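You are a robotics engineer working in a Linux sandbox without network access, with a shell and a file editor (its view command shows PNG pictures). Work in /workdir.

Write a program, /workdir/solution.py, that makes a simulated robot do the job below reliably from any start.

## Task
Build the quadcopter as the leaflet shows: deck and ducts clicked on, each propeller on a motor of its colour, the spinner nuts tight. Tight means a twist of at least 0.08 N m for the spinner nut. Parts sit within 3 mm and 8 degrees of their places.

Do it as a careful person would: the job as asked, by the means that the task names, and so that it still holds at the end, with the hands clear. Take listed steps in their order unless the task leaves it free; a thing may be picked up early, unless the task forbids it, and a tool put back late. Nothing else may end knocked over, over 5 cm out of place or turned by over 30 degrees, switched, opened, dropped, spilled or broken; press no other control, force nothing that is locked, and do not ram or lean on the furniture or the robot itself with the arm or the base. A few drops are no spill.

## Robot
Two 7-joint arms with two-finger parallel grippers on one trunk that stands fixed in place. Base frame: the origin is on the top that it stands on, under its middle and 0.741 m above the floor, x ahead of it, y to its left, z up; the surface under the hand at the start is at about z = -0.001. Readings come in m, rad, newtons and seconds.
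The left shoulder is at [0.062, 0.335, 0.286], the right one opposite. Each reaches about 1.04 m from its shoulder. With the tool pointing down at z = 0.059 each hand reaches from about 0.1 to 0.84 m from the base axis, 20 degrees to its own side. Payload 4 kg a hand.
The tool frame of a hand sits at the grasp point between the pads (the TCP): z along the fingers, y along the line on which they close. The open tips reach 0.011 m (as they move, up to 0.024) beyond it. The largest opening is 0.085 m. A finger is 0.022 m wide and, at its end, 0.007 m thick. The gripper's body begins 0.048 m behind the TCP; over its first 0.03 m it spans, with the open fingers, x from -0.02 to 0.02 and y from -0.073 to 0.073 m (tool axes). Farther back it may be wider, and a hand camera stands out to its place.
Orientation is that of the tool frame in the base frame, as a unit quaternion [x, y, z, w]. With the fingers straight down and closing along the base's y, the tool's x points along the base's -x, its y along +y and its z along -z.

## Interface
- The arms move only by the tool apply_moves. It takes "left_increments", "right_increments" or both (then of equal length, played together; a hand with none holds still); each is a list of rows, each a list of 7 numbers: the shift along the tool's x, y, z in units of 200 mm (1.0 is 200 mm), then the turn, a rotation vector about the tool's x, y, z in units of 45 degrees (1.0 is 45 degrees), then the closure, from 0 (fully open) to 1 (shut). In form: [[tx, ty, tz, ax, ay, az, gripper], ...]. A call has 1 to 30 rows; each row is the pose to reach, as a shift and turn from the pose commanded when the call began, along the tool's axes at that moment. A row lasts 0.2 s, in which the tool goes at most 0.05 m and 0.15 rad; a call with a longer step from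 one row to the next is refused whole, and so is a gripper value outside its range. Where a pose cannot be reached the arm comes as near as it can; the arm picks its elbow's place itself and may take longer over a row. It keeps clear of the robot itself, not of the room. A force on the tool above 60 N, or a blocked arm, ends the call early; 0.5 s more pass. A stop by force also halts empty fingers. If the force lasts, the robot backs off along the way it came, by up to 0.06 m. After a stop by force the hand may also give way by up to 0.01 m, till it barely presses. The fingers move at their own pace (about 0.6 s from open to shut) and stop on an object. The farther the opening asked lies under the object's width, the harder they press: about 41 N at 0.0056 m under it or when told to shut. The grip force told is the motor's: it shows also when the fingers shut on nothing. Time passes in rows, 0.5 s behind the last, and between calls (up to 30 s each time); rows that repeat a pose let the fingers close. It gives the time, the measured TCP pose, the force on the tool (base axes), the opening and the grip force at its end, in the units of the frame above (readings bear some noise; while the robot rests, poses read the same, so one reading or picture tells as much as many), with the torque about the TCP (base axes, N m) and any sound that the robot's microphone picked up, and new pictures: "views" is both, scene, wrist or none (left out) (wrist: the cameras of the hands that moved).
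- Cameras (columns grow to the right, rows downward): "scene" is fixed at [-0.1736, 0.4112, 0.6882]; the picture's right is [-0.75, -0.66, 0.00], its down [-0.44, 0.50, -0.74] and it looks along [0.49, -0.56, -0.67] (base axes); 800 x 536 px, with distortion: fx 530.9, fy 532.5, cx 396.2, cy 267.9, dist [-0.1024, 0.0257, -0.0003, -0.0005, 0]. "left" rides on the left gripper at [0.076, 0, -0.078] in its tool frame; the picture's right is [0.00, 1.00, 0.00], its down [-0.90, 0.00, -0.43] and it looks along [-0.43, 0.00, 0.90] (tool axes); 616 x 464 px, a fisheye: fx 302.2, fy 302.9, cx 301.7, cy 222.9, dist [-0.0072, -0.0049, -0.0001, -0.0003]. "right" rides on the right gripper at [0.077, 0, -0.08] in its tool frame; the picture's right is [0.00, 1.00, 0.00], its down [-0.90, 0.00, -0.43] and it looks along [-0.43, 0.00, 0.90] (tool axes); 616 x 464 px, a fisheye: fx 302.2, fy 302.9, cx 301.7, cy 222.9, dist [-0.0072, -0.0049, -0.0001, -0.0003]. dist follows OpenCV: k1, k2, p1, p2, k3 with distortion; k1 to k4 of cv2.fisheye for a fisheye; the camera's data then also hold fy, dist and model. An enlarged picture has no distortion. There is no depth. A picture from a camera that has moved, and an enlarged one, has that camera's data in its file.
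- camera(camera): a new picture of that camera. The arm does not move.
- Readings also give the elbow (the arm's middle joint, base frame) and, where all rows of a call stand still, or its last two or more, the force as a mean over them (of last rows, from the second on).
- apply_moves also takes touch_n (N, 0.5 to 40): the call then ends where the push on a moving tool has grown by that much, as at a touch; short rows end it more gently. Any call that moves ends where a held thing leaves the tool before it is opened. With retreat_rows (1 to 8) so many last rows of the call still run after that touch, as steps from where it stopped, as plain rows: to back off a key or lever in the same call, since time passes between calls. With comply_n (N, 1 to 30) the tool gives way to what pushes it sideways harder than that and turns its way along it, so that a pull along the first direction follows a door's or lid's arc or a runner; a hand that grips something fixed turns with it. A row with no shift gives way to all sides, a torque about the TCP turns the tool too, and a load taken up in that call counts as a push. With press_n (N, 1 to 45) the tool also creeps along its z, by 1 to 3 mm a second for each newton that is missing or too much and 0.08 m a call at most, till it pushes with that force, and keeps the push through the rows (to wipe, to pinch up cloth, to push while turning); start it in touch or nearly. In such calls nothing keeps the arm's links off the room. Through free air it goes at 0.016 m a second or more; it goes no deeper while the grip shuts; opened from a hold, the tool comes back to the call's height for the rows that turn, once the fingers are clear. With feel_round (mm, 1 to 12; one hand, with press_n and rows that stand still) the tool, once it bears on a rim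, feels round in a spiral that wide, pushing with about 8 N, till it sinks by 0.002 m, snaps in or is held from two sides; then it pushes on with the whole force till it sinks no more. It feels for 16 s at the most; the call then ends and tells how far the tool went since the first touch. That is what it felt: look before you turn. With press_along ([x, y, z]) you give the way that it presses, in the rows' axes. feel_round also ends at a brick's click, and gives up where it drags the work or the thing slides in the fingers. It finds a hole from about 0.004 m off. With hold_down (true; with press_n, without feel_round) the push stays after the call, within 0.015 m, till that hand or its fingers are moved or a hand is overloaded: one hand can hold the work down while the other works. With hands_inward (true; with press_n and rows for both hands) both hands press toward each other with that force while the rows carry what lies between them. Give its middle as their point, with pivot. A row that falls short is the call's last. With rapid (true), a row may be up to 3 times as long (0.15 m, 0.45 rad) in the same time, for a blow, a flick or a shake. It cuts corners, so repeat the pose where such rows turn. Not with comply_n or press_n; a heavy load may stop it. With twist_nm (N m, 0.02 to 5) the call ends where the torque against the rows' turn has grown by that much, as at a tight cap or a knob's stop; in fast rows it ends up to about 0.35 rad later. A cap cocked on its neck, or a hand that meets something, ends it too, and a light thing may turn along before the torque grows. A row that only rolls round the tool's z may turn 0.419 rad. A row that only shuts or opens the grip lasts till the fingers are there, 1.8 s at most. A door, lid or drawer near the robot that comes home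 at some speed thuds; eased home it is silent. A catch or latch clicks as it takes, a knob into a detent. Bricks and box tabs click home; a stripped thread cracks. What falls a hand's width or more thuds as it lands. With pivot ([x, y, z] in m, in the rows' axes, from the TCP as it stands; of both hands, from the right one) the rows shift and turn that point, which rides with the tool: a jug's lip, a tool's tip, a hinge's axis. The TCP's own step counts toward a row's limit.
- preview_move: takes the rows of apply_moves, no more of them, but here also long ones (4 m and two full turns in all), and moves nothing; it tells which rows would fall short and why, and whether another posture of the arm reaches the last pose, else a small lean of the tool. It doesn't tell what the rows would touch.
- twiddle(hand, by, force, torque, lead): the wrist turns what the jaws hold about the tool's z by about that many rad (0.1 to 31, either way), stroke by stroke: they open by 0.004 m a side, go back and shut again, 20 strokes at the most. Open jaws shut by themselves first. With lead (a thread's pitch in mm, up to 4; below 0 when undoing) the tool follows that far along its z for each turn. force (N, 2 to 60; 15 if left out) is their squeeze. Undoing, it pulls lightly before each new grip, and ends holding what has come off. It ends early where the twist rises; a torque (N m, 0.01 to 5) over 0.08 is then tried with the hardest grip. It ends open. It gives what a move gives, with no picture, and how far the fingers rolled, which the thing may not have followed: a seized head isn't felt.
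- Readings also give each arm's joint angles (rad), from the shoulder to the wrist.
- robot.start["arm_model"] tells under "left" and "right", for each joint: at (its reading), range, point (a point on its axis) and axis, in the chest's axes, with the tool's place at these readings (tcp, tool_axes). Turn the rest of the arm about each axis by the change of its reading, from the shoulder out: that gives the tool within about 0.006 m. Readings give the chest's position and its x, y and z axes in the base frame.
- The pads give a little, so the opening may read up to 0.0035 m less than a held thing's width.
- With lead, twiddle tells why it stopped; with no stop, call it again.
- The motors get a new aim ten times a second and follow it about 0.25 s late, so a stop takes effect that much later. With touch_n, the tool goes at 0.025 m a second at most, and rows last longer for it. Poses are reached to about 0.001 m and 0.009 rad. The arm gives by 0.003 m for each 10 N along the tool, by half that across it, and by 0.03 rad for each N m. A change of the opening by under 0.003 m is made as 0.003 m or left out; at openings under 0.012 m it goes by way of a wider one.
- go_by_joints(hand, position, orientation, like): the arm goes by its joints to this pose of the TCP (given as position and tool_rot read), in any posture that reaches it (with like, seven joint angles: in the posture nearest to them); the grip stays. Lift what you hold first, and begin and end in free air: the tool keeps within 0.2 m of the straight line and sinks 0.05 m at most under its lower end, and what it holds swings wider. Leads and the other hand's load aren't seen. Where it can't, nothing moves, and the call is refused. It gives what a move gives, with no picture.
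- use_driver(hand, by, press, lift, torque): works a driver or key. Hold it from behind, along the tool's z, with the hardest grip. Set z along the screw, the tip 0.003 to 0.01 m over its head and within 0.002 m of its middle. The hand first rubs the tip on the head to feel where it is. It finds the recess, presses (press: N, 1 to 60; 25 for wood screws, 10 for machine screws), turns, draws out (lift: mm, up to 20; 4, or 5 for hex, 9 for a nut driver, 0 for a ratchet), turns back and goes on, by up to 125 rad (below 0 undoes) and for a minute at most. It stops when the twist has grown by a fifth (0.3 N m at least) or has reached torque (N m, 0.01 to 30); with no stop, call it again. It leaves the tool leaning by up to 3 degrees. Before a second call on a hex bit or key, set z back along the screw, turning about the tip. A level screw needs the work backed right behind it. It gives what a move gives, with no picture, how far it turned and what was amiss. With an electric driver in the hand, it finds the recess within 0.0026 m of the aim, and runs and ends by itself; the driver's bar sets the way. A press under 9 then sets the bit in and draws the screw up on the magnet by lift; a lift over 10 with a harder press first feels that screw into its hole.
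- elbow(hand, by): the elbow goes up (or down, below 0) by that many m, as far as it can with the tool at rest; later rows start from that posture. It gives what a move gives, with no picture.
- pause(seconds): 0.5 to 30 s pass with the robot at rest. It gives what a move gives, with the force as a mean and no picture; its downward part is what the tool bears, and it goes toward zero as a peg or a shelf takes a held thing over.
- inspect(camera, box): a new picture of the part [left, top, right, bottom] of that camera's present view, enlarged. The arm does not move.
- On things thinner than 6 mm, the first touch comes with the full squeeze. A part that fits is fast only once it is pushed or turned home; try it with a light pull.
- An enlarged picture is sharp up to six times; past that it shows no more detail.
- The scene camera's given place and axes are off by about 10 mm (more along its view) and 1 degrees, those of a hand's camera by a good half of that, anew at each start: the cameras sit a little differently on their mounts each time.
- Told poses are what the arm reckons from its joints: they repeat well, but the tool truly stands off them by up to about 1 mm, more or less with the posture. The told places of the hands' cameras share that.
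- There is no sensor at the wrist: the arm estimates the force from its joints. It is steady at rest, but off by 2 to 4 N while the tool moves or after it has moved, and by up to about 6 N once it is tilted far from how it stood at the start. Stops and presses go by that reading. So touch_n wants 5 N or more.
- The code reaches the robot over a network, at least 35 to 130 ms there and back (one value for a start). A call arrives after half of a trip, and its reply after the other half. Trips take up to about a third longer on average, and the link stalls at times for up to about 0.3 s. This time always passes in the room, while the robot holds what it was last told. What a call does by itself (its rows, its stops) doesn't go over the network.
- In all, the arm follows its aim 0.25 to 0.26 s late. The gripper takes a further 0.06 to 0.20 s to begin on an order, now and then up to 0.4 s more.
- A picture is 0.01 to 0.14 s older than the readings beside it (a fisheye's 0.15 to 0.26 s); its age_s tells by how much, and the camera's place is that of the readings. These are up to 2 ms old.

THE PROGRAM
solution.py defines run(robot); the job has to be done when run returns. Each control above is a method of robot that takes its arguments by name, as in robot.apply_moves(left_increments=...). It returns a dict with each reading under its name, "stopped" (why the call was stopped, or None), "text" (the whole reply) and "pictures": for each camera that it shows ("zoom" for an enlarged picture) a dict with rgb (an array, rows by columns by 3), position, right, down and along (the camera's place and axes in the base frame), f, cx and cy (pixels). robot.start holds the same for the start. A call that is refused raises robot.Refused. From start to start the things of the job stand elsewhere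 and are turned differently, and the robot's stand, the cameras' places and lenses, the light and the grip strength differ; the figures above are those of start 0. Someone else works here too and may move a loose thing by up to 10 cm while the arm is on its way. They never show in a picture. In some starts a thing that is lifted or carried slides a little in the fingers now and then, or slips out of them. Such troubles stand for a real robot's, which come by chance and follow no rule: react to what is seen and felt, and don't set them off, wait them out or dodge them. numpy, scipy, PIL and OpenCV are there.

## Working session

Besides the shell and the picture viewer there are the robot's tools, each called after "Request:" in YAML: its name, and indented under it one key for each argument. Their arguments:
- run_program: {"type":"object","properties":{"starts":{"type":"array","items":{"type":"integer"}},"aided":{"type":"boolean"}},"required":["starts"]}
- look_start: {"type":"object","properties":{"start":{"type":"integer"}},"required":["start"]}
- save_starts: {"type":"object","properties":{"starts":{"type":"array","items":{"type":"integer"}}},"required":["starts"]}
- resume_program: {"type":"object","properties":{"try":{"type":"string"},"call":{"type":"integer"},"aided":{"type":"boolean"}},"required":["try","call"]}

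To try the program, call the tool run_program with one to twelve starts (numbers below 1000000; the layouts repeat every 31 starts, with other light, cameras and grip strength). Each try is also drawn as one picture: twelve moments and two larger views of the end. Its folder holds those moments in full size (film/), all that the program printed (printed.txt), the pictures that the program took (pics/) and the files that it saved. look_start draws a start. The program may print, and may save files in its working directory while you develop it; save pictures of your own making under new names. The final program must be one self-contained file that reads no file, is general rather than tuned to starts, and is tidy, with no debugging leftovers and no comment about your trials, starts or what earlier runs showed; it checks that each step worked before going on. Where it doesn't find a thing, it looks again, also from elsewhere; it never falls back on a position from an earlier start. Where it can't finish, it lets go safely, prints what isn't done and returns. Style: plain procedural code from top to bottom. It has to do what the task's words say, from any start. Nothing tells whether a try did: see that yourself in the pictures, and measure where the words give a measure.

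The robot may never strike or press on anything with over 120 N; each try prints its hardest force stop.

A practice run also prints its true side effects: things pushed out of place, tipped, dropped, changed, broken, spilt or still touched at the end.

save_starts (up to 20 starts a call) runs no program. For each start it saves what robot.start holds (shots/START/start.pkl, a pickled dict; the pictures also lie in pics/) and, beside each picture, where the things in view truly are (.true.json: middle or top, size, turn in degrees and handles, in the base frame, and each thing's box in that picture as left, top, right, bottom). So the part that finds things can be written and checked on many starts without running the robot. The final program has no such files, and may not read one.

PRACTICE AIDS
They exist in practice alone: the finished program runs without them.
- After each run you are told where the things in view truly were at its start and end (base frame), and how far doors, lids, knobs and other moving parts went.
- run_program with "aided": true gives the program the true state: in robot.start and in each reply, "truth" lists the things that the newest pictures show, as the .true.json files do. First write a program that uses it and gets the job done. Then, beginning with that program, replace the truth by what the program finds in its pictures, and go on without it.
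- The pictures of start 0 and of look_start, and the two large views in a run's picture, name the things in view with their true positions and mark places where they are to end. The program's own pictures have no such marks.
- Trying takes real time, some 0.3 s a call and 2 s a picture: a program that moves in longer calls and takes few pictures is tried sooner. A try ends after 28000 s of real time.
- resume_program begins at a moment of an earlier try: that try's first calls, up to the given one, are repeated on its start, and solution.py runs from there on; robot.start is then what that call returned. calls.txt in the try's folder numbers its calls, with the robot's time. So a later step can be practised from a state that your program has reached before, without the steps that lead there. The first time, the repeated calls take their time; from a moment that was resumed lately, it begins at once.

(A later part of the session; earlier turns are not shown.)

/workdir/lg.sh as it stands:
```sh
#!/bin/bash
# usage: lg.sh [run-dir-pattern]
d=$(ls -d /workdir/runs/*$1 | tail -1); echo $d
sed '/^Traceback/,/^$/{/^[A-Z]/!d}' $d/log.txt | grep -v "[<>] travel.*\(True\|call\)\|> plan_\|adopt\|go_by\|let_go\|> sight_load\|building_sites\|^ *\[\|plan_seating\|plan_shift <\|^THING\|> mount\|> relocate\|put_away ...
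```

```bash
cd /workdir && bash lg.sh 042_start87 | cut -c1-200 | awk '!s[$0]++' | head -170; ls runs/042_start87 | head -80
```

```text
/workdir/runs/042_start87
> survey [call 0 t 0.0]
 SWING left delta [-0.93 -0.43 0.23 0.46 -0.09 -0.04 -2.29] max 2.29 time 7.4 joint err 0.181 pose err [0.3 0.01]
 > sweep 0.0 True [call 10 t 26.0]
 > look_at [ 59.1 -355.5 0. ] 310 0.0 [call 10 t 26.0]
 fit 1 duct e0.90 c1.00 ok [ 207.21 -386.58 -8.53] yaw 72.7 tilt 1.2 moved [ 1.14 -1.49 -8.53]
 recognise right duct [ 206.07 -387.84 13.5 ] True 1.0s
 fit 2 duct e0.79 c0.96 ok [ 129.84 -220.59 -9.57] yaw 56.0 tilt 1.1 moved [-1.22 3.51 -9.57]
 recognise right duct [ 128.32 -221.35 13.5 ] True 0.9s
 fit 3 frame e0.83 c0.97 ok [ 172.24 -551.16 -9.64] yaw -113.2 tilt 1.2 moved [-1.55 -3.87 -9.64]
 recognise right frame [ 161.78 -547.29 22. ] True 5.8s
 fit 4 camera e0.68 c0.51 ok [157.12 -60.03 2.82] yaw 76.3 tilt 0.2 moved [ 0.64 -2.6 2.82]
 recognise right camera [161.48 -57.43 14. ] True 0.3s
 fit 5 board e0.40 c0.02 NO [ 151.06 -104.4 -0.5 ] yaw 103.4 tilt 0.7 moved [-0.17 1.07 -0.5 ]
 recognise right board [ 147.99 -100.59 7. ] False 1.0s
 fit 6 board e0.91 c0.71 ok [ -24.62 -623.9 -16.09] yaw 50.8 tilt 0.8 moved [ -9.16 -11.8 -16.09]
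 recognise right board [ -13.84 -610.48 7. ] True 2.1s
 fit 7 deck e0.22 c0.21 NO [ 259.39 -261.6 -10.91] yaw 45.4 tilt 0.3 moved [ 2.02 2.85 -10.91]
 recognise right deck [ 265.81 -264.45 7. ] False 0.4s
 fit 8 deck e0.28 c0.15 NO [ -52.29 -444.63 3.27] yaw 45.3 tilt 0.3 moved [2.1 1.07 3.27]
 recognise right deck [ -40.33 -456.95 7. ] False 1.0s
 fit 9 deck e0.33 c0.08 NO [149.06 -77.02 -4.9 ] yaw 169.9 tilt 0.8 moved [ 1.07 3.88 -4.9 ]
 recognise right deck [ 147.99 -100.59 7. ] False 0.5s
 fit 10 deck e0.24 c0.36 NO [ 31.01 -692.79 0.44] yaw 165.4 tilt 0.3 moved [ 0.6 -2.74 0.44]
 recognise right deck [ 44.47 -678.8 7. ] False 2.4s
 fit 11 deck e0.37 c0.03 NO [237.59 -4.7 -2.64] yaw 166.1 tilt 0.5 moved [-0.02 3.51 -2.64]
 recognise right deck [246.05 -2.58 7. ] False 1.2s
 fit 12 deck e0.87 c0.94 ok [-140.3 -586.96 -15.19] yaw 82.6 tilt 1.3 moved [-11.22 -9.41 -15.19]
 recognise right deck [-123.45 -577.55 7. ] True 0.5s
 fit 13 battery e0.88 c0.99 ok [ 44.29 -683.08 -15.13] yaw 81.1 tilt 0.8 moved [ -6.66 -10.31 -15.13]
 recognise right battery [ 47.2 -672.76 14. ] True 1.5s
 fit 14 orange e0.93 c1.00 ok [ 126.82 -709.61 5.65] yaw 73.6 tilt 0.4 moved [ -1.41 -10.43 -10.45]
 recognise right orange [ 128.23 -701.56 20.25] True 1.2s
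 fit 15 orange e0.90 c1.00 ok [ 247.52 -745.34 8.05] yaw 73.5 tilt 0.5 moved [ 2.05 -8.08 -8.05]
 recognise right orange [ 247.84 -727.76 20.25] True 0.3s
 fit 16 green e0.47 c0.26 NO [237.19 -24.82 17.28] yaw 85.3 tilt 0.3 moved [0.32 0.06 1.18]
 recognise right green [244. -15.38 20.25] False 0.8s
 fit 17 green e0.95 c1.00 ok [ 167.14 -722.61 5.46] yaw 73.5 tilt 0.4 moved [ -0.51 -10.62 -10.64]
 recognise right green [ 167.65 -711.99 20.25] True 0.7s
 fit 18 green e0.93 c1.00 ok [ 207.43 -734.24 6.65] yaw 73.5 tilt 0.4 moved [ -0.33 -10.94 -9.45]
 recognise right green [ 207.76 -720.92 20.25] True 0.7s
 fit 19 nut e0.41 c0.97 NO [ 113.34 -383.32 7.84] yaw 86.4 tilt 90.1 moved [ 0.37 0.51 -0.32]
 recognise right nut [ 115.57 -366.02 8.15] False 0.5s
 fit 20 nut e0.28 c0.97 NO [ 120.62 -294.07 9.01] yaw -179.3 tilt 89.8 moved [-1.41 0.17 0.85]
 recognise right nut [ 116.16 -298.16 8.15] False 0.2s
 fit 21 nut e0.56 c0.62 NO [ 216.52 -126.24 7.88] yaw -98.2 tilt 89.9 moved [ 0.76 0.88 -0.27]
 recognise right nut [ 215.41 -133.02 8.15] False 1.1s
 fit 22 nut e0.43 c0.73 NO [ 158.18 -108.72 5.99] yaw 97.8 tilt 90.0 moved [-0.04 2.1 -2.16]
 recognise right nut [146.89 -97.73 8.15] False 0.4s
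 fit 23 nut e0.49 c0.98 NO [287.06 -78.34 10.18] yaw -16.9 tilt 90.2 moved [ 0.16 -2.09 2.03]
 recognise right nut [292.18 -78.65 8.15] False 0.2s
 fit 24 nut e0.44 c0.76 NO [244.03 -31.95 6.06] yaw 89.3 tilt 90.0 moved [ 0.7 0.87 -2.09]
 recognise right nut [242.8 -22.14 8.15] False 0.6s
 > look_at [-100.84 -600.1 0. ] 310 0.0 [call 37 t 31.0]
 SWING right delta [-2.61 -0.14 -0.76 -0.22 0.01 -0.24 2.1 ] max 2.61 time 19.2 joint err 0.410 pose err [0.67 0.01]
 fit 25 duct e0.77 c1.00 ok [ -57.53 -439.29 -7.07] yaw 16.1 tilt 1.2 moved [ 1.01 4.34 -7.07]
 recognise right duct [ -58.55 -440.88 13.5 ] True 0.4s
 fit 26 nut e0.93 c0.86 ok [ 125.17 -786.47 3.08] yaw -93.4 tilt 90.0 moved [ 4.11 -2.71 -5.07]
 recognise right nut [ 118.32 -795.66 8.15] True 0.4s
 fit 27 nut e0.31 c0.64 NO [ 110.33 -379.89 9.4 ] yaw -177.7 tilt 90.1 moved [ 0.03 -0.96 1.25]
 recognise right nut [ 106.85 -383.59 8.15] False 0.4s
 > look_at [-153.02 -701.9 0. ] 310 0.0 [call 43 t 51.0]
 fit 28 nut e0.50 c0.15 NO [ -64.07 -483.11 9.12] yaw -164.9 tilt 89.9 moved [ 1.15 -1.26 0.97]
 recognise right nut [ -73.1 -495.59 8.15] False 0.2s
 fit 29 nut e0.37 c0.65 NO [-110.27 -464.05 12.23] yaw 73.3 tilt 90.0 moved [-2.48 -1.94 4.07]
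 recognise right nut [-106.39 -462.3 8.15] False 0.3s
 fit 30 nut e0.51 c0.98 NO [ 15.93 -386.66 8.32] yaw -12.2 tilt 90.3 moved [-0.25 0.34 0.17]
 recognise right nut [ 37.54 -389.93 8.15] False 0.2s
 > look_at [ 225.29 -802.98 0. ] 310 0.0 [call 49 t 56.1]
 fit 31 nut e0.82 c0.97 ok [ 320.87 -813.37 -2.39] yaw -56.4 tilt 90.2 moved [ 1.07 -0.11 -10.55]
 recognise right nut [ 325.39 -819.13 8.15] True 0.7s
 fit 32 nut e0.84 c0.97 ok [ 213.74 -851.48 1.4 ] yaw -91.8 tilt 89.7 moved [-1.13 -1.48 -6.75]
 recognise right nut [ 215.73 -858.29 8.15] True 0.3s
 fit 33 nut e0.78 c0.94 ok [ 107.72 -792.36 -2. ] yaw -93.8 tilt 89.9 moved [ -4.55 -0.51 -10.16]
 recognise right nut [ 109.53 -801.35 8.15] True 0.8s
 > look_at [ 277.16 -591. 0. ] 310 0.0 [call 57 t 69.9]
 > look_at [ -51.46 -283.24 0. ] 310 0.0 [call 60 t 77.3]
 > look_at [ 329.45 -377.3 0. ] 310 0.0 [call 65 t 89.0]
 fit 34 duct e0.78 c0.88 ok [ 254.58 -241.44 -6.97] yaw 41.5 tilt 1.3 moved [-3.5 1.79 -6.97]
 recognise right duct [ 255.33 -240.48 13.5 ] True 1.6s
 > look_at [ 381.74 -163.61 0. ] 310 0.0 [call 70 t 98.0]
 > look_at [ -1.3 -69.88 0. ] 310 0.0 [call 73 t 101.9]
 SWING right delta [ 1.39 -0.23 0.08 0.24 -0.01 -0.01 -2.34] max 2.34 time 8.0 joint err 0.123 pose err [0.2 0. ]
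 > calibrate right <duct loose [ 254.58 -241.44 -6.97] yaw 41.5 tilt 1.3> [call 76 t 110.6]
 < calibrate False (0.0s)
 > calibrate right <duct loose [ -57.53 -439.29 -7.07] yaw 16.1 tilt 1.2> [call 76 t 110.6]
 > calibrate right <duct loose [ 207.21 -386.58 -8.53] yaw 72.7 tilt 1.2> [call 76 t 110.6]
 > calibrate right <duct loose [ 129.84 -220.59 -9.57] yaw 56.0 tilt 1.1> [call 76 t 110.6]
 > calibrate right <frame loose [ 172.24 -551.16 -9.64] yaw -113.2 tilt 1.2> [call 76 t 110.6]
 < calibrate False (0.1s)
 > calibrate right <deck loose [-140.3 -586.96 -15.19] yaw 82.6 tilt 1.3> [call 76 t 110.6]
 fit 35 deck e0.94 c1.00 ok [-143.54 -582.56 -8.61] yaw 82.6 tilt 1.2 moved [ 0.76 0.4 -2.42]
 fit 36 deck e0.87 c1.00 ok [-147.24 -584.17 -8.74] yaw 82.5 tilt 0.3 moved [-0.11 -0.32 0.44]
 fit 37 deck e0.84 c1.00 ok [-147.91 -585.22 -10.03] yaw 82.6 tilt 0.3 moved [ 1.14 0.54 -0.81]
 fit 38 deck e0.83 c1.00 ok [-147.31 -585.51 -10.22] yaw 82.0 tilt 0.1 moved [ 0.12 -0.26 -0.21]
 fit 39 deck e0.82 c0.94 ok [-145.67 -586.77 -9.67] yaw 82.1 tilt 0.0 moved [-0.26 0.56 0.17]
 fit 40 deck e0.93 c1.00 ok [-147.17 -585.54 -2.77] yaw 82.1 tilt 0.2 moved [ 0.24 -0.2 0.25]
 < calibrate True (30.8s)
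 > reconsider right [call 92 t 158.5]
 fit 41 duct e0.90 c1.00 ok [ 203.18 -386.43 -3.54] yaw 72.3 tilt 0.0 moved [ 0.02 -0.01 -0.1 ]
 recognise right duct [ 203.17 -386.44 9.85] True 1.9s
 fit 42 duct e0.80 c0.96 ok [ 127.23 -219.84 -3.41] yaw 55.5 tilt 0.1 moved [-0. 0.02 0.03]
 recognise right duct [ 127.23 -219.85 10.03] True 1.4s
 fit 43 duct e0.76 c1.00 ok [ -63.44 -440.17 -3.43] yaw 15.6 tilt 0.1 moved [0.01 0.03 0.01]
 recognise right duct [ -63.43 -440.19 10.03] True 1.1s
 fit 44 duct e0.78 c0.88 ok [ 262.76 -243.54 -3.64] yaw 41.0 tilt 0.0 moved [-0.08 0.06 -0.2 ]
 recognise right duct [ 262.56 -243.3 9.28] True 1.3s
 fit 45 frame e0.83 c0.97 ok [ 166.84 -550.6 -3.57] yaw -113.7 tilt 0.1 moved [ 0. -0.06 -0.13]
 recognise right frame [ 166.81 -550.73 18.21] True 8.0s
 fit 46 camera e0.65 c0.47 ok [155.18 -49.42 -3.41] yaw 75.0 tilt 0.0 moved [-0.05 -0.86 0.02]
 recognise right camera [156.38 -59.41 22.09] True 0.4s
 fit 47 board e0.89 c0.71 ok [ -29.14 -619.95 -3.55] yaw 50.4 tilt 0.0 moved [-0.1 -0.1 -0.12]
 recognise right board [ -30.68 -621.79 0.76] True 0.5s
 fit 48 deck e0.87 c0.94 ok [-146.38 -584.1 -3.48] yaw 82.1 tilt 0.1 moved [-0.03 -0.03 -0.05]
 recognise right deck [-146.08 -583.89 3.86] True 1.0s
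 fit 49 battery e0.84 c0.99 ok [ 39.17 -678.65 -3.54] yaw 80.9 tilt 0.0 moved [-1.81 3.81 -0.11]
 recognise right battery [ 37.84 -681.38 7.47] True 1.6s
 fit 50 orange e0.92 c1.00 ok [ 120.47 -708.8 12.65] yaw 73.1 tilt 0.0 moved [ 0.01 -0.02 -0.02]
 recognise right orange [ 120.45 -708.77 16.82] True 1.0s
 fit 51 orange e0.90 c1.00 ok [ 240.89 -745.66 12.64] yaw 73.0 tilt 0.0 moved [ 0.02 -0.03 -0.02]
 recognise right orange [ 240.86 -745.52 16.91] True 1.0s
 fit 52 green e0.95 c1.00 ok [ 160.74 -721.18 12.64] yaw 73.0 tilt 0.0 moved [ 0.01 -0.02 -0.03]
 recognise right green [ 160.64 -722.11 15.86] True 1.3s
 fit 53 green e0.93 c1.00 ok [ 200.85 -733.56 12.64] yaw 73.0 tilt 0.0 moved [ 0.02 -0.03 -0.03]
 recognise right green [ 200.85 -734.07 16.28] True 0.7s
 fit 54 nut e0.92 c0.86 ok [ 116.07 -788.55 4.71] yaw -94.1 tilt 90.0 moved [ 0.37 -0.02 -0.01]
 recognise right nut [ 115.81 -799.51 4.11] False 1.1s
 fit 55 nut e0.82 c0.97 ok [ 327.77 -813.03 4.7 ] yaw -57.0 tilt 90.0 moved [-0.64 -0.37 -0.01]
 recognise right nut [ 333.65 -822.05 4.32] True 0.4s
 fit 56 nut e0.84 c0.97 ok [ 220.08 -850.51 4.72] yaw -92.3 tilt 90.0 moved [0.08 0.02 0. ]
 recognise right nut [ 219.88 -860.99 5.86] True 0.4s
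 fit 57 nut e0.72 c0.93 ok [ 116.56 -790.02 4.71] yaw -93.7 tilt 90.0 moved [-3.47 -0.39 -0.01]
 recognise right nut [ 114.07 -800.94 0.64] True 0.5s
 < reconsider None (25.5s)
 > sweep 1.2 False [call 92 t 158.5]
 > look_at [155.18 -49.42 -3.44] 130 [call 92 t 158.5]
 > look_at [155.18 -49.42 -3.44] 220 [call 92 t 158.5]
 SWING right delta [ 1.46 -0.18 -0.05 0.01 -0.23 0.04 1.18] max 1.46 time 4.3 joint err 0.122 pose err [0.53 0. ]
 fit 58 camera e0.47 c0.61 NO [166.94 -45.33 -3.43] yaw -105.0 tilt 0.0 moved [-0.04 0.12 0.01]
 recognise right camera [159.48 -42.96 10.56] False 1.2s
 fit 59 nut e0.46 c0.97 NO [164.52 -48.11 4.71] yaw 165.9 tilt 90.0 moved [-0.07 0.1 -0. ]
 recognise right nut [159.05 -44.24 4.72] False 1.8s
 fit 60 nut e0.31 c0.73 NO [241.37 -1.78 9.28] yaw 61.0 tilt 117.0 moved [-1.05 0.66 0. ]
 recognise right nut [250.44 4.79 4.72] False 1.2s
 fit 61 nut e0.40 c0.51 NO [252.09 -29.61 4.72] yaw 166.0 tilt 90.0 moved [0.63 2.51 0.01]
 recognise right nut [242.33 -31.75 4.72] False 1.7s
 fit 62 nut e0.24 c0.92 NO [142.14 -89.54 9.28] yaw -26.4 tilt 117.0 moved [ 0.06 -0.16 0. ]
 recognise right nut [152.77 -96.42 4.72] False 0.4s
 fit 63 nut e0.29 c0.92 NO [ 139.21 -103.71 9.27] yaw -169.2 tilt 117.0 moved [ 0.16 0.1 -0. ]
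 recognise right nut [ 132.33 -108.7 4.72] False 1.3s
 fit 64 nut e0.48 c0.96 NO [ 477.33 -120.03 9.27] yaw 45.3 tilt 117.0 moved [-0.4 -0.35 -0. ]
 recognise right nut [ 480.95 -113.28 4.72] False 1.1s
 > look_at [ 333.6 -822. -3.44] 130 [call 104 t 179.7]
 fit 65 nut e0.85 c0.98 ok [ 328.05 -812.5 4.7 ] yaw -56.8 tilt 90.0 moved [ 2.57 2.42 -0.02]
 recognise right nut [ 332.44 -818.24 4.72] True 0.8s
 > look_at [ 219.66 -861.2 -3.44] 130 [call 111 t 196.1]
 fit 66 camera e0.84 c0.92 ok [ 84.74 -836.98 -3.49] yaw -58.7 tilt 0.0 moved [ 0.17 0.2 -0.05]
 recognise right camera [ 77.07 -839.68 10.56] True 0.4s
 fit 67 nut e0.79 c0.97 ok [ 220.37 -850.44 4.74] yaw -92.4 tilt 90.0 moved [ 0.25 -0.3 0.02]
 recognise right nut [ 220.98 -859.64 4.72] True 0.8s
 > look_at [ 115.86 -800.69 -3.44] 130 [call 116 t 202.1]
 fit 68 nut e0.72 c0.97 ok [ 116.61 -789.67 4.72] yaw -93.7 tilt 90.0 moved [-0.5 -0.01 -0. ]
 recognise right nut [ 117.96 -796.76 4.72] True 1.7s
 > look_at [-168.28 -706.25 -3.44] 310 1.2 [call 120 t 206.4]
 > look_at [ 229.22 -807.2 -3.44] 310 1.2 [call 124 t 215.4]
 SWING right delta [ 0.51 -0.35 -0.38 0. 0.09 0.41 -1.66] max 1.66 time 6.2 joint err 0.115 pose err 
 fit 69 nut e0.87 c0.98 ok [ 287.98 -580.19 4.69] yaw -178.5 tilt 90.0 moved [ 0.36 -0.53 -0.03]
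 recognise right nut [ 279.37 -578.31 4.72] True 2.0s
 > calibrate left <duct loose [ -63.44 -440.17 -3.43] yaw 15.6 tilt 0.1> [call 129 t 227.7]
 > calibrate left <duct loose [ 203.18 -386.43 -3.54] yaw 72.3 tilt 0.0> [call 129 t 227.7]
calls.txt
f001.jpg
f002.jpg
f003.jpg
f004.jpg
f005.jpg
f006.jpg
f007.jpg
f008.jpg
f009.jpg
f010.jpg
f011.jpg
f012.jpg
f013.jpg
f014.jpg
f015.jpg
f016.jpg
f017.jpg
f018.jpg
f019.jpg
f020.jpg
f021.jpg
f022.jpg
f023.jpg
f024.jpg
f025.jpg
f026.jpg
f027.jpg
f028.jpg
f029.jpg
f030.jpg
f031.jpg
f032.jpg
f033.jpg
f034.jpg
f035.jpg
f036.jpg
f037.jpg
f038.jpg
f039.jpg
f040.jpg
f041.jpg
f042.jpg
f043.jpg
f044.jpg
f045.jpg
f046.jpg
f047.jpg
f048.jpg
f049.jpg
f050.jpg
f051.jpg
f052.jpg
f053.jpg
f054.jpg
f055.jpg
f056.jpg
f057.jpg
f058.jpg
f059.jpg
f060.jpg
f061.jpg
f062.jpg
f063.jpg
f064.jpg
f065.jpg
f066.jpg
f067.jpg
f068.jpg
f069.jpg
f070.jpg
f071.jpg
f072.jpg
f073.jpg
f074.jpg
f075.jpg
f076.jpg
f077.jpg
f078.jpg
f079.jpg
```

```bash
cd /workdir && grep -n STOP runs/042_start77/log.txt | cut -c1-260 | head -40
```

```text
98:        #69 go_by_joints  pos [ 402.3 -314.8  574.9] F [-3.5, 16.4, -7.0] M [-0.07, -0.05, -0.66] open 0.084 0.1 STOP ['the right forearm leant on something, up to 39 N', 'stopped (right hand): the arm was blocked (hand on something outside); the commanded 
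110:        #73 go_by_joints  pos [ 366.2 -322.9  623.4] F [0.5, 2.2, 0.8] M [0.14, 0.25, -0.01] open 0.0848 0.1 STOP ['stopped (right hand): the arm was blocked (hand on something outside); the commanded pose is now the measured one']
117:        #74 go_by_joints  pos [ 396.3 -320.5  593.7] F [-1.6, 2.6, 1.4] M [-0.32, -0.01, -0.3] open 0.0853 0.1 STOP ['stopped (right hand): the force on the tool passed its limit at 60 N (the readings are from after the stop); the commanded pose is now the
121:        #75 go_by_joints  pos [ 407.8 -313.2  642.5] F [-1.8, 3.4, -2.0] M [-0.07, 0.03, -0.1] open 0.0832 0.1 STOP ['the right forearm leant on something, up to 28 N', 'stopped (right hand): the arm was blocked (hand on something outside); the commanded p
124:        #76 go_by_joints  pos [ 408.9 -318.5  610.6] F [1.1, 2.7, -0.1] M [-0.08, 0.09, -0.11] open 0.0836 0.1 STOP ['the right forearm leant on something, up to 68 N', 'stopped (right hand): the arm was blocked (forearm on something outside); the commande
130:        #77 go_by_joints  pos [ 401.5 -318.6  611.9] F [-1.1, 2.5, 0.4] M [-0.12, -0.28, -0.1] open 0.0836 0.0 STOP ['the right forearm leant on something, up to 19 N', 'stopped (right hand): the arm was blocked (hand on something outside); the commanded p
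134:        #80 go_by_joints  pos [146.7 -14.4 504.9] F [0.6, -0.7, 0.8] M [0.09, 0.42, -0.22] open 0.0836 0.2 STOP ['the right upper arm leant on something, up to 40 N', 'stopped (right hand): the arm was blocked (upper arm on something outside); the commande
139:        #81 go_by_joints  pos [155.8  -7.5 518. ] F [0.9, -0.5, 0.2] M [0.02, 0.28, -0.24] open 0.0836 0.2 STOP ['the right upper arm leant on something, up to 36 N', 'stopped (right hand): the arm was blocked (upper arm on something outside); the commande
145:        #83 go_by_joints  pos [145.2 -27.6 463.1] F [0.0, 0.5, 1.0] M [0.01, 0.01, -0.13] open 0.0836 0.2 STOP ['the right upper arm leant on something, up to 43 N', 'stopped (right hand): the arm was blocked (upper arm on something outside); the commanded
149:        #84 go_by_joints  pos [117.2 -64.8 415.7] F [0.0, -0.9, -0.8] M [0.13, 0.06, -0.08] open 0.0836 0.0 STOP ['the right upper arm leant on something, up to 40 N', 'stopped (right hand): the arm was blocked (upper arm on something outside); the command
153:        #85 go_by_joints  pos [ 94.4 -53.5 406.4] F [0.5, -0.4, -0.7] M [0.09, 0.24, -0.06] open 0.0836 0.0 STOP ['the right upper arm leant on something, up to 38 N', 'stopped (right hand): the arm was blocked (upper arm on something outside); the command
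326:    #155 apply_moves {'touch_n': 12} pos [323.6  16.8  51.5] F [-0.1, -0.4, 1.2] M [-0.18, -0.21, 0.13] open 0.0188 41.9 STOP ["stopped in row 11 (left hand): the force on the tool changed by as much as was asked; the commanded pose now lies on the row's l
513:      #256 apply_moves {'touch_n': 7} pos [380.8  16.7  91.8] F [0.9, 0.9, 1.6] M [-0.14, 0.09, -0.12] open 0.0132 0.5 STOP ["stopped in row 7 (right hand): the force on the tool changed by as much as was asked; the commanded pose now lies on the row's lin
515:      #258 apply_moves {} pos [380.5  14.4  89. ] F [0.1, 0.8, 1.3] M [-0.23, 0.35, -0.07] open 0.0128 0.0 STOP ['stopped in row 3 (right hand): the held thing left the tool; the commanded pose is now the measured one']
616:      #301 apply_moves {'touch_n': 7} pos [428.6  82.   35.7] F [-0.8, 1.5, -0.3] M [-0.28, 0.05, 0.01] open 0.036 0.0 STOP ["stopped in row 7 (right hand): the force on the tool changed by as much as was asked; the commanded pose now lies on the row's lin
618:      #303 apply_moves {} pos [427.8  81.9  35. ] F [-0.9, 0.2, -1.6] M [0.04, 0.0, 0.06] open 0.0364 0.0 STOP ['stopped in row 3 (right hand): the held thing left the tool; the commanded pose is now the measured one']
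750:      #379 apply_moves {'touch_n': 7} pos [325.1 -49.8  35.9] F [0.7, 0.5, 1.9] M [-0.03, 0.18, -0.15] open 0.036 0.1 STOP ["stopped in row 7 (right hand): the force on the tool changed by as much as was asked; the commanded pose now lies on the row's line
754:      #383 apply_moves {} pos [325.3 -50.8  34.8] F [0.3, -0.7, 2.0] M [0.05, 0.24, 0.03] open 0.036 0.0 STOP ['stopped in row 3 (right hand): the held thing left the tool; the commanded pose is now the measured one']
817:      #421 apply_moves {'touch_n': 7} pos [425.3 -52.4  35.9] F [-1.1, 1.3, 0.6] M [-0.31, -0.04, -0.06] open 0.036 0.0 STOP ["stopped in row 7 (right hand): the force on the tool changed by as much as was asked; the commanded pose now lies on the row's li
820:      #424 apply_moves {} pos [426.4 -52.9  34.7] F [1.0, 0.2, 0.2] M [0.24, 0.34, -0.08] open 0.036 0.1 STOP ['stopped in row 3 (right hand): the held thing left the tool; the commanded pose is now the measured one']
1116:      #575 twiddle {'hand': 'right', 'by': 14, 'lead': 1.0, 'torque': 0.12} pos [421.4 -54.   60.3] F [0.4, -0.5, -0.2] M [0.11, 0.14, -0.18] open 0.024 0.1 STOP ['fingers rolled: 9.233', 'strokes: 6', 'stopped: the twist at the wrist rose to the torque a
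1251:      #647 twiddle {'hand': 'right', 'by': 14, 'lead': 1.0, 'torque': 0.12} pos [430.2  81.7  59.2] F [0.5, -1.0, -0.4] M [0.33, 0.21, -0.16] open 0.0244 0.2 STOP ['fingers rolled: 9.128', 'strokes: 5', 'stopped: the twist at the wrist rose to the torque 
1382:      #715 twiddle {'hand': 'left', 'by': 14, 'lead': 1.0, 'torque': 0.12} pos [332.  93.  63.] F [-0.3, -0.5, 1.1] M [-0.13, -0.19, -0.06] open 0.0244 0.0 STOP ['fingers rolled: 9.355', 'strokes: 5', 'stopped: the twist at the wrist rose to the torque as
1507:      #785 twiddle {'hand': 'left', 'by': 14, 'lead': 1.0, 'torque': 0.12} pos [312.8 -39.1  60.6] F [-0.2, 0.8, -0.1] M [-0.34, -0.22, 0.04] open 0.0244 0.1 STOP ['fingers rolled: 9.25', 'strokes: 6', 'stopped: the twist at the wrist rose to the torque a
```

```bash
cd /workdir && sed -n 1,175p runs/042_start77/log.txt | grep -v "fit \|recognise" | cut -c1-330; tail -5 runs/042_start77/log.txt | cut -c1-200
```

```text
> survey [call 0 t 0.0]
  > travel left [349.8  400.02 340.  ] yaw 17.2 tilt 180.0 [call 2 t 2.5]
  < travel True  (2.9s)
  > travel right [378.06  40.59 322.57] yaw 60.0 tilt 158.0 [call 3 t 10.7]
  < travel True  (3.7s)
  > travel right [436.13 -59.98 322.57] yaw 0.0 tilt 158.0 [call 5 t 19.1]
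  < travel True  (1.7s)
  > travel right [ 359.72 -169.11  322.57] yaw -70.0 tilt 158.0 [call 7 t 23.9]
  < travel True  (1.8s)
  > sweep 0.0 True [call 9 t 28.4]
    > look_at [ 162.13 -311.91    0.  ] 310 0.0 [call 9 t 28.4]
      > travel right [ 241.13 -297.93  299.44] yaw 10.0 tilt 165.0 [call 9 t 28.4]
      < travel True  (2.7s)
    < look_at right  (17.8s)
    > look_at [ 512.47 -266.14    0.  ] 310 0.0 [call 20 t 36.5]
      > travel right [ 448.36 -217.89  299.44] yaw -37.0 tilt 165.0 [call 20 t 36.5]
      < travel True  (1.8s)
    < look_at right  (33.7s)
    > look_at [496.33 -46.3    0.  ] 310 0.0 [call 32 t 45.5]
      > travel right [496.33 -46.3  310.  ] yaw 33.0 tilt 180.0 [call 32 t 45.5]
      < travel True  (1.9s)
    < look_at right  (11.3s)
    > look_at [  97.41 -100.12    0.  ] 310 0.0 [call 37 t 57.7]
      > travel right [  97.41 -100.12  310.  ] yaw 80.8 tilt 180.0 [call 37 t 57.7]
      < travel True  (1.8s)
    < look_at right  (4.3s)
    > look_at [ 64.41 115.94   0.  ] 310 0.0 [call 40 t 63.5]
      > travel right [ 64.41 115.94 310.  ] yaw 89.4 tilt 180.0 [call 40 t 63.5]
      < travel True  (3.7s)
    < look_at right  (7.3s)
    > look_at [466.79 170.7    0.  ] 310 0.0 [call 45 t 71.9]
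      > travel right [416.2  108.43 299.44] yaw 50.9 tilt 165.0 [call 45 t 71.9]
      < travel True  (1.2s)
    < look_at right  (5.1s)
    > look_at [437.13 388.69   0.  ] 310 0.0 [call 48 t 76.1]
      > travel right [ 400.   -249.98  580.  ] yaw 14.3 tilt 159.9 [call 48 t 76.1]
        SWING right delta [-0.67 -0.5  -0.01 -0.28 -0.    0.68  0.02] max 0.68 time 3.4 joint err 0.104 pose err [0.59 0.  ]
      < travel True  (1.5s)
      > travel left [437.13 388.69 310.  ] yaw 8.8 tilt 180.0 [call 49 t 79.5]
      < travel True  (0.7s)
    < look_at left  (5.8s)
    > look_at [ 32.17 332.25   0.  ] 310 0.0 [call 52 t 81.9]
      > travel left [-68.24 450.33 268.47] yaw 130.4 tilt 150.0 [call 52 t 81.9]
      < travel True  (2.9s)
    < look_at left  (5.9s)
    > look_at [ -93.2  -353.63    0.  ] 310 0.0 [call 56 t 89.6]
      > travel left [-136.17 -285.87  299.44] yaw -57.6 tilt 165.0 [call 56 t 89.6]
      < travel True  (12.3s)
    < look_at left  (14.1s)
    > look_at [-220.94 -511.64    0.  ] 310 0.0 [call 62 t 108.7]
      > travel left [-171.9  -364.6   268.47] yaw -108.4 tilt 150.0 [call 62 t 108.7]
      < travel True  (1.9s)
    < look_at left  (4.8s)
    > look_at [-210.39 -672.68    0.  ] 310 0.0 [call 65 t 113.8]
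      > travel left [349.8  400.02 340.  ] yaw 17.2 tilt 180.0 [call 65 t 113.8]
      < travel True  (10.9s)
      > travel right [-160.7  -609.69  299.44] yaw -128.3 tilt 165.0 [call 68 t 127.9]
        #69 go_by_joints  pos [ 402.3 -314.8  574.9] F [-3.5, 16.4, -7.0] M [-0.07, -0.05, -0.66] open 0.084 0.1 STOP ['the right forearm leant on something, up to 39 N', 'stopped (right hand): the arm was blocked (hand on something outside); the commanded pose is now the measured one']
        SWING right delta [-1.02 -0.05  0.15  0.16  0.05 -0.06 -0.06] max 1.02 time 2.4 joint err 0.700 pose err 
        SWING right delta [-2.03 -0.11  0.3   0.32  0.1  -0.13 -0.13] max 2.03 time 2.4 joint err 1.715 pose err 
      < travel False  (1.9s)
      > travel right [ 400.   -249.98  580.  ] yaw 14.3 tilt 159.9 [call 69 t 130.3]
        SWING right delta [ 0.21  0.02 -0.02 -0.04  0.05  0.01  0.1 ] max 0.21 time 1.4 joint err 0.104 pose err [0.23 0.01]
      < travel True  (0.6s)
      > travel left [-156.42 -472.4   230.37] yaw -105.1 tilt 138.0 [call 70 t 131.7]
      < travel False  (6.2s)
      > travel left [349.8  400.02 340.  ] yaw 17.2 tilt 180.0 [call 70 t 131.7]
      < travel True  (1.7s)
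      > travel right [-219.79 -593.    299.44] yaw -83.3 tilt 165.0 [call 71 t 136.1]
        #73 go_by_joints  pos [ 366.2 -322.9  623.4] F [0.5, 2.2, 0.8] M [0.14, 0.25, -0.01] open 0.0848 0.1 STOP ['stopped (right hand): the arm was blocked (hand on something outside); the commanded pose is now the measured one']
        SWING right delta [-0.82  0.08  0.44  0.28 -0.05 -0.15  0.41] max 0.82 time 1.8 joint err 0.506 pose err 
        SWING right delta [-1.63  0.16  0.89  0.55 -0.1  -0.3   0.83] max 1.63 time 1.8 joint err 1.322 pose err 
      < travel False  (5.9s)
    < look_at None  (27.4s)
    > look_at [ 569.99 -556.05    0.  ] 310 0.0 [call 73 t 140.5]
      > travel right [ 569.99 -556.05  310.  ] yaw 66.1 tilt 180.0 [call 73 t 140.5]
        #74 go_by_joints  pos [ 396.3 -320.5  593.7] F [-1.6, 2.6, 1.4] M [-0.32, -0.01, -0.3] open 0.0853 0.1 STOP ['stopped (right hand): the force on the tool passed its limit at 60 N (the readings are from after the stop); the commanded pose is now the measured one']
        SWING right delta [-0.02  0.87  0.    0.    0.19  0.03  1.32] max 1.32 time 2.1 joint err 1.251 pose err 
      < travel False  (1.3s)
      > travel right [ 496.64 -523.54  299.44] yaw -23.9 tilt 165.0 [call 74 t 142.6]
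        #75 go_by_joints  pos [ 407.8 -313.2  642.5] F [-1.8, 3.4, -2.0] M [-0.07, 0.03, -0.1] open 0.0832 0.1 STOP ['the right forearm leant on something, up to 28 N', 'stopped (right hand): the arm was blocked (hand on something outside); the commanded pose is now the measured one']
      < travel False  (1.5s)
      > travel right [ 569.99 -556.05  310.  ] yaw 111.1 tilt 180.0 [call 75 t 144.8]
        #76 go_by_joints  pos [ 408.9 -318.5  610.6] F [1.1, 2.7, -0.1] M [-0.08, 0.09, -0.11] open 0.0836 0.1 STOP ['the right forearm leant on something, up to 68 N', 'stopped (right hand): the arm was blocked (forearm on something outside); the commanded pose is now the measured one']
        SWING right delta [ 0.25  0.88  0.22 -0.23  0.48 -0.03  1.94] max 1.94 time 2.8 joint err 1.514 pose err [415.62   1.4 ]
      < travel False  (1.5s)
    < look_at None  (4.6s)
    > look_at [-275.43 -237.51    0.  ] 310 0.0 [call 76 t 147.6]
      > travel right [-275.43 -237.51  310.  ] yaw 164.6 tilt 180.0 [call 76 t 147.6]
        #77 go_by_joints  pos [ 401.5 -318.6  611.9] F [-1.1, 2.5, 0.4] M [-0.12, -0.28, -0.1] open 0.0836 0.0 STOP ['the right forearm leant on something, up to 19 N', 'stopped (right hand): the arm was blocked (hand on something outside); the commanded pose is now the measured one']
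        SWING right delta [ 0.04 -0.49  0.45  0.14  1.67  0.32  0.26] max 1.67 time 4.4 joint err 1.737 pose err 
      < travel False  (13.9s)
      > travel right [-275.43 -237.51  310.  ] yaw 119.6 tilt 180.0 [call 77 t 152.0]
        #80 go_by_joints  pos [146.7 -14.4 504.9] F [0.6, -0.7, 0.8] M [0.09, 0.42, -0.22] open 0.0836 0.2 STOP ['the right upper arm leant on something, up to 40 N', 'stopped (right hand): the arm was blocked (upper arm on something outside); the commanded pose is now the measured one']
        SWING right delta [ 0.51 -0.29 -0.13  0.27 -0.5   0.21  0.63] max 0.63 time 3.3 joint err 0.110 pose err 
        SWING right delta [ 1.03 -0.58 -0.26  0.54 -0.99  0.42  1.27] max 1.27 time 3.3 joint err 0.744 pose err 
      < travel False  (11.3s)
      > travel right [-275.43 -237.51  310.  ] yaw -150.4 tilt 180.0 [call 80 t 165.2]
        #81 go_by_joints  pos [155.8  -7.5 518. ] F [0.9, -0.5, 0.2] M [0.02, 0.28, -0.24] open 0.0836 0.2 STOP ['the right upper arm leant on something, up to 36 N', 'stopped (right hand): the arm was blocked (upper arm on something outside); the commanded pose is now the measured one']
        SWING right delta [-0.03 -0.18  0.18  0.    0.01 -0.09  0.11] max 0.18 time 3.5 joint err 0.190 pose err 
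      < travel False  (8.1s)
    < look_at None  (33.5s)
    > look_at [-307.95  -19.93    0.  ] 310 0.0 [call 81 t 168.7]
      > travel right [-246.59  -71.63  299.44] yaw 139.9 tilt 165.0 [call 81 t 168.7]
        #83 go_by_joints  pos [145.2 -27.6 463.1] F [0.0, 0.5, 1.0] M [0.01, 0.01, -0.13] open 0.0836 0.2 STOP ['the right upper arm leant on something, up to 43 N', 'stopped (right hand): the arm was blocked (upper arm on something outside); the commanded pose is now the measured one']
        SWING right delta [ 0.49 -0.48  0.25  0.29  0.14 -0.02 -0.33] max 0.49 time 1.9 joint err 0.471 pose err 
      < travel False  (14.6s)
      > travel right [-301.12  -99.87  299.44] yaw 94.9 tilt 165.0 [call 83 t 174.6]
        #84 go_by_joints  pos [117.2 -64.8 415.7] F [0.0, -0.9, -0.8] M [0.13, 0.06, -0.08] open 0.0836 0.0 STOP ['the right upper arm leant on something, up to 40 N', 'stopped (right hand): the arm was blocked (upper arm on something outside); the commanded pose is now the measured one']
        SWING right delta [ 0.2  -0.09  0.33  0.63 -0.25  0.38 -0.24] max 0.63 time 4.1 joint err 0.519 pose err 
      < travel False  (7.0s)
      > travel right [-189.42 -119.81  268.47] yaw 139.9 tilt 150.0 [call 84 t 178.7]
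        #85 go_by_joints  pos [ 94.4 -53.5 406.4] F [0.5, -0.4, -0.7] M [0.09, 0.24, -0.06] open 0.0836 0.0 STOP ['the right upper arm leant on something, up to 38 N', 'stopped (right hand): the arm was blocked (upper arm on something outside); the commanded pose is now the measured one']
        SWING right delta [ 0.41 -0.03  0.08  0.15 -0.05 -0.22  0.38] max 0.41 time 3.0 joint err 0.416 pose err 
      < travel False  (3.1s)
    < look_at None  (25.6s)
  < sweep None  (201.3s)
  > calibrate right <duct loose [160.04 -46.47   2.53] yaw 13.0 tilt 0.7> [call 85 t 181.7]
    > travel right [150.19 -74.69 206.03] yaw 70.5 tilt 180.0 [call 85 t 181.7]
    < travel True  (1.4s)
    > travel right [160.19 -46.4   91.03] yaw -174.5 tilt 180.0 [call 87 t 184.8]
    < travel True  (3.0s)
    > travel right [160.19 -46.4   91.03] yaw 70.5 tilt 180.0 [call 89 t 191.8]
    < travel True  (3.0s)
    > travel right [160.19 -46.4   91.03] yaw -44.5 tilt 180.0 [call 91 t 198.8]
    < travel True  (2.9s)
    > travel right [184.95 -55.15  96.87] yaw -19.5 tilt 162.0 [call 93 t 205.8]
    < travel True  (2.7s)
    > travel right [168.94 -21.63  96.87] yaw 70.5 tilt 162.0 [call 96 t 212.2]
    < travel True  (1.5s)
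THING nut seated [332.61  95.12  33.14] yaw 51.3 tilt 0.0
THING nut seated [312.11 -39.33  33.2 ] yaw -8.7 tilt 0.0
ARM left True [-10.57  -0.74  -0.51] [-0.52 -5.59 -0.88] -2.81
ARM right True [ 0.3   0.73 11.28] [  7.57  -2.   -11.  ] -3.95
ROOM {'front': -455, 'right': -749, 'back': 721} 8.25
```

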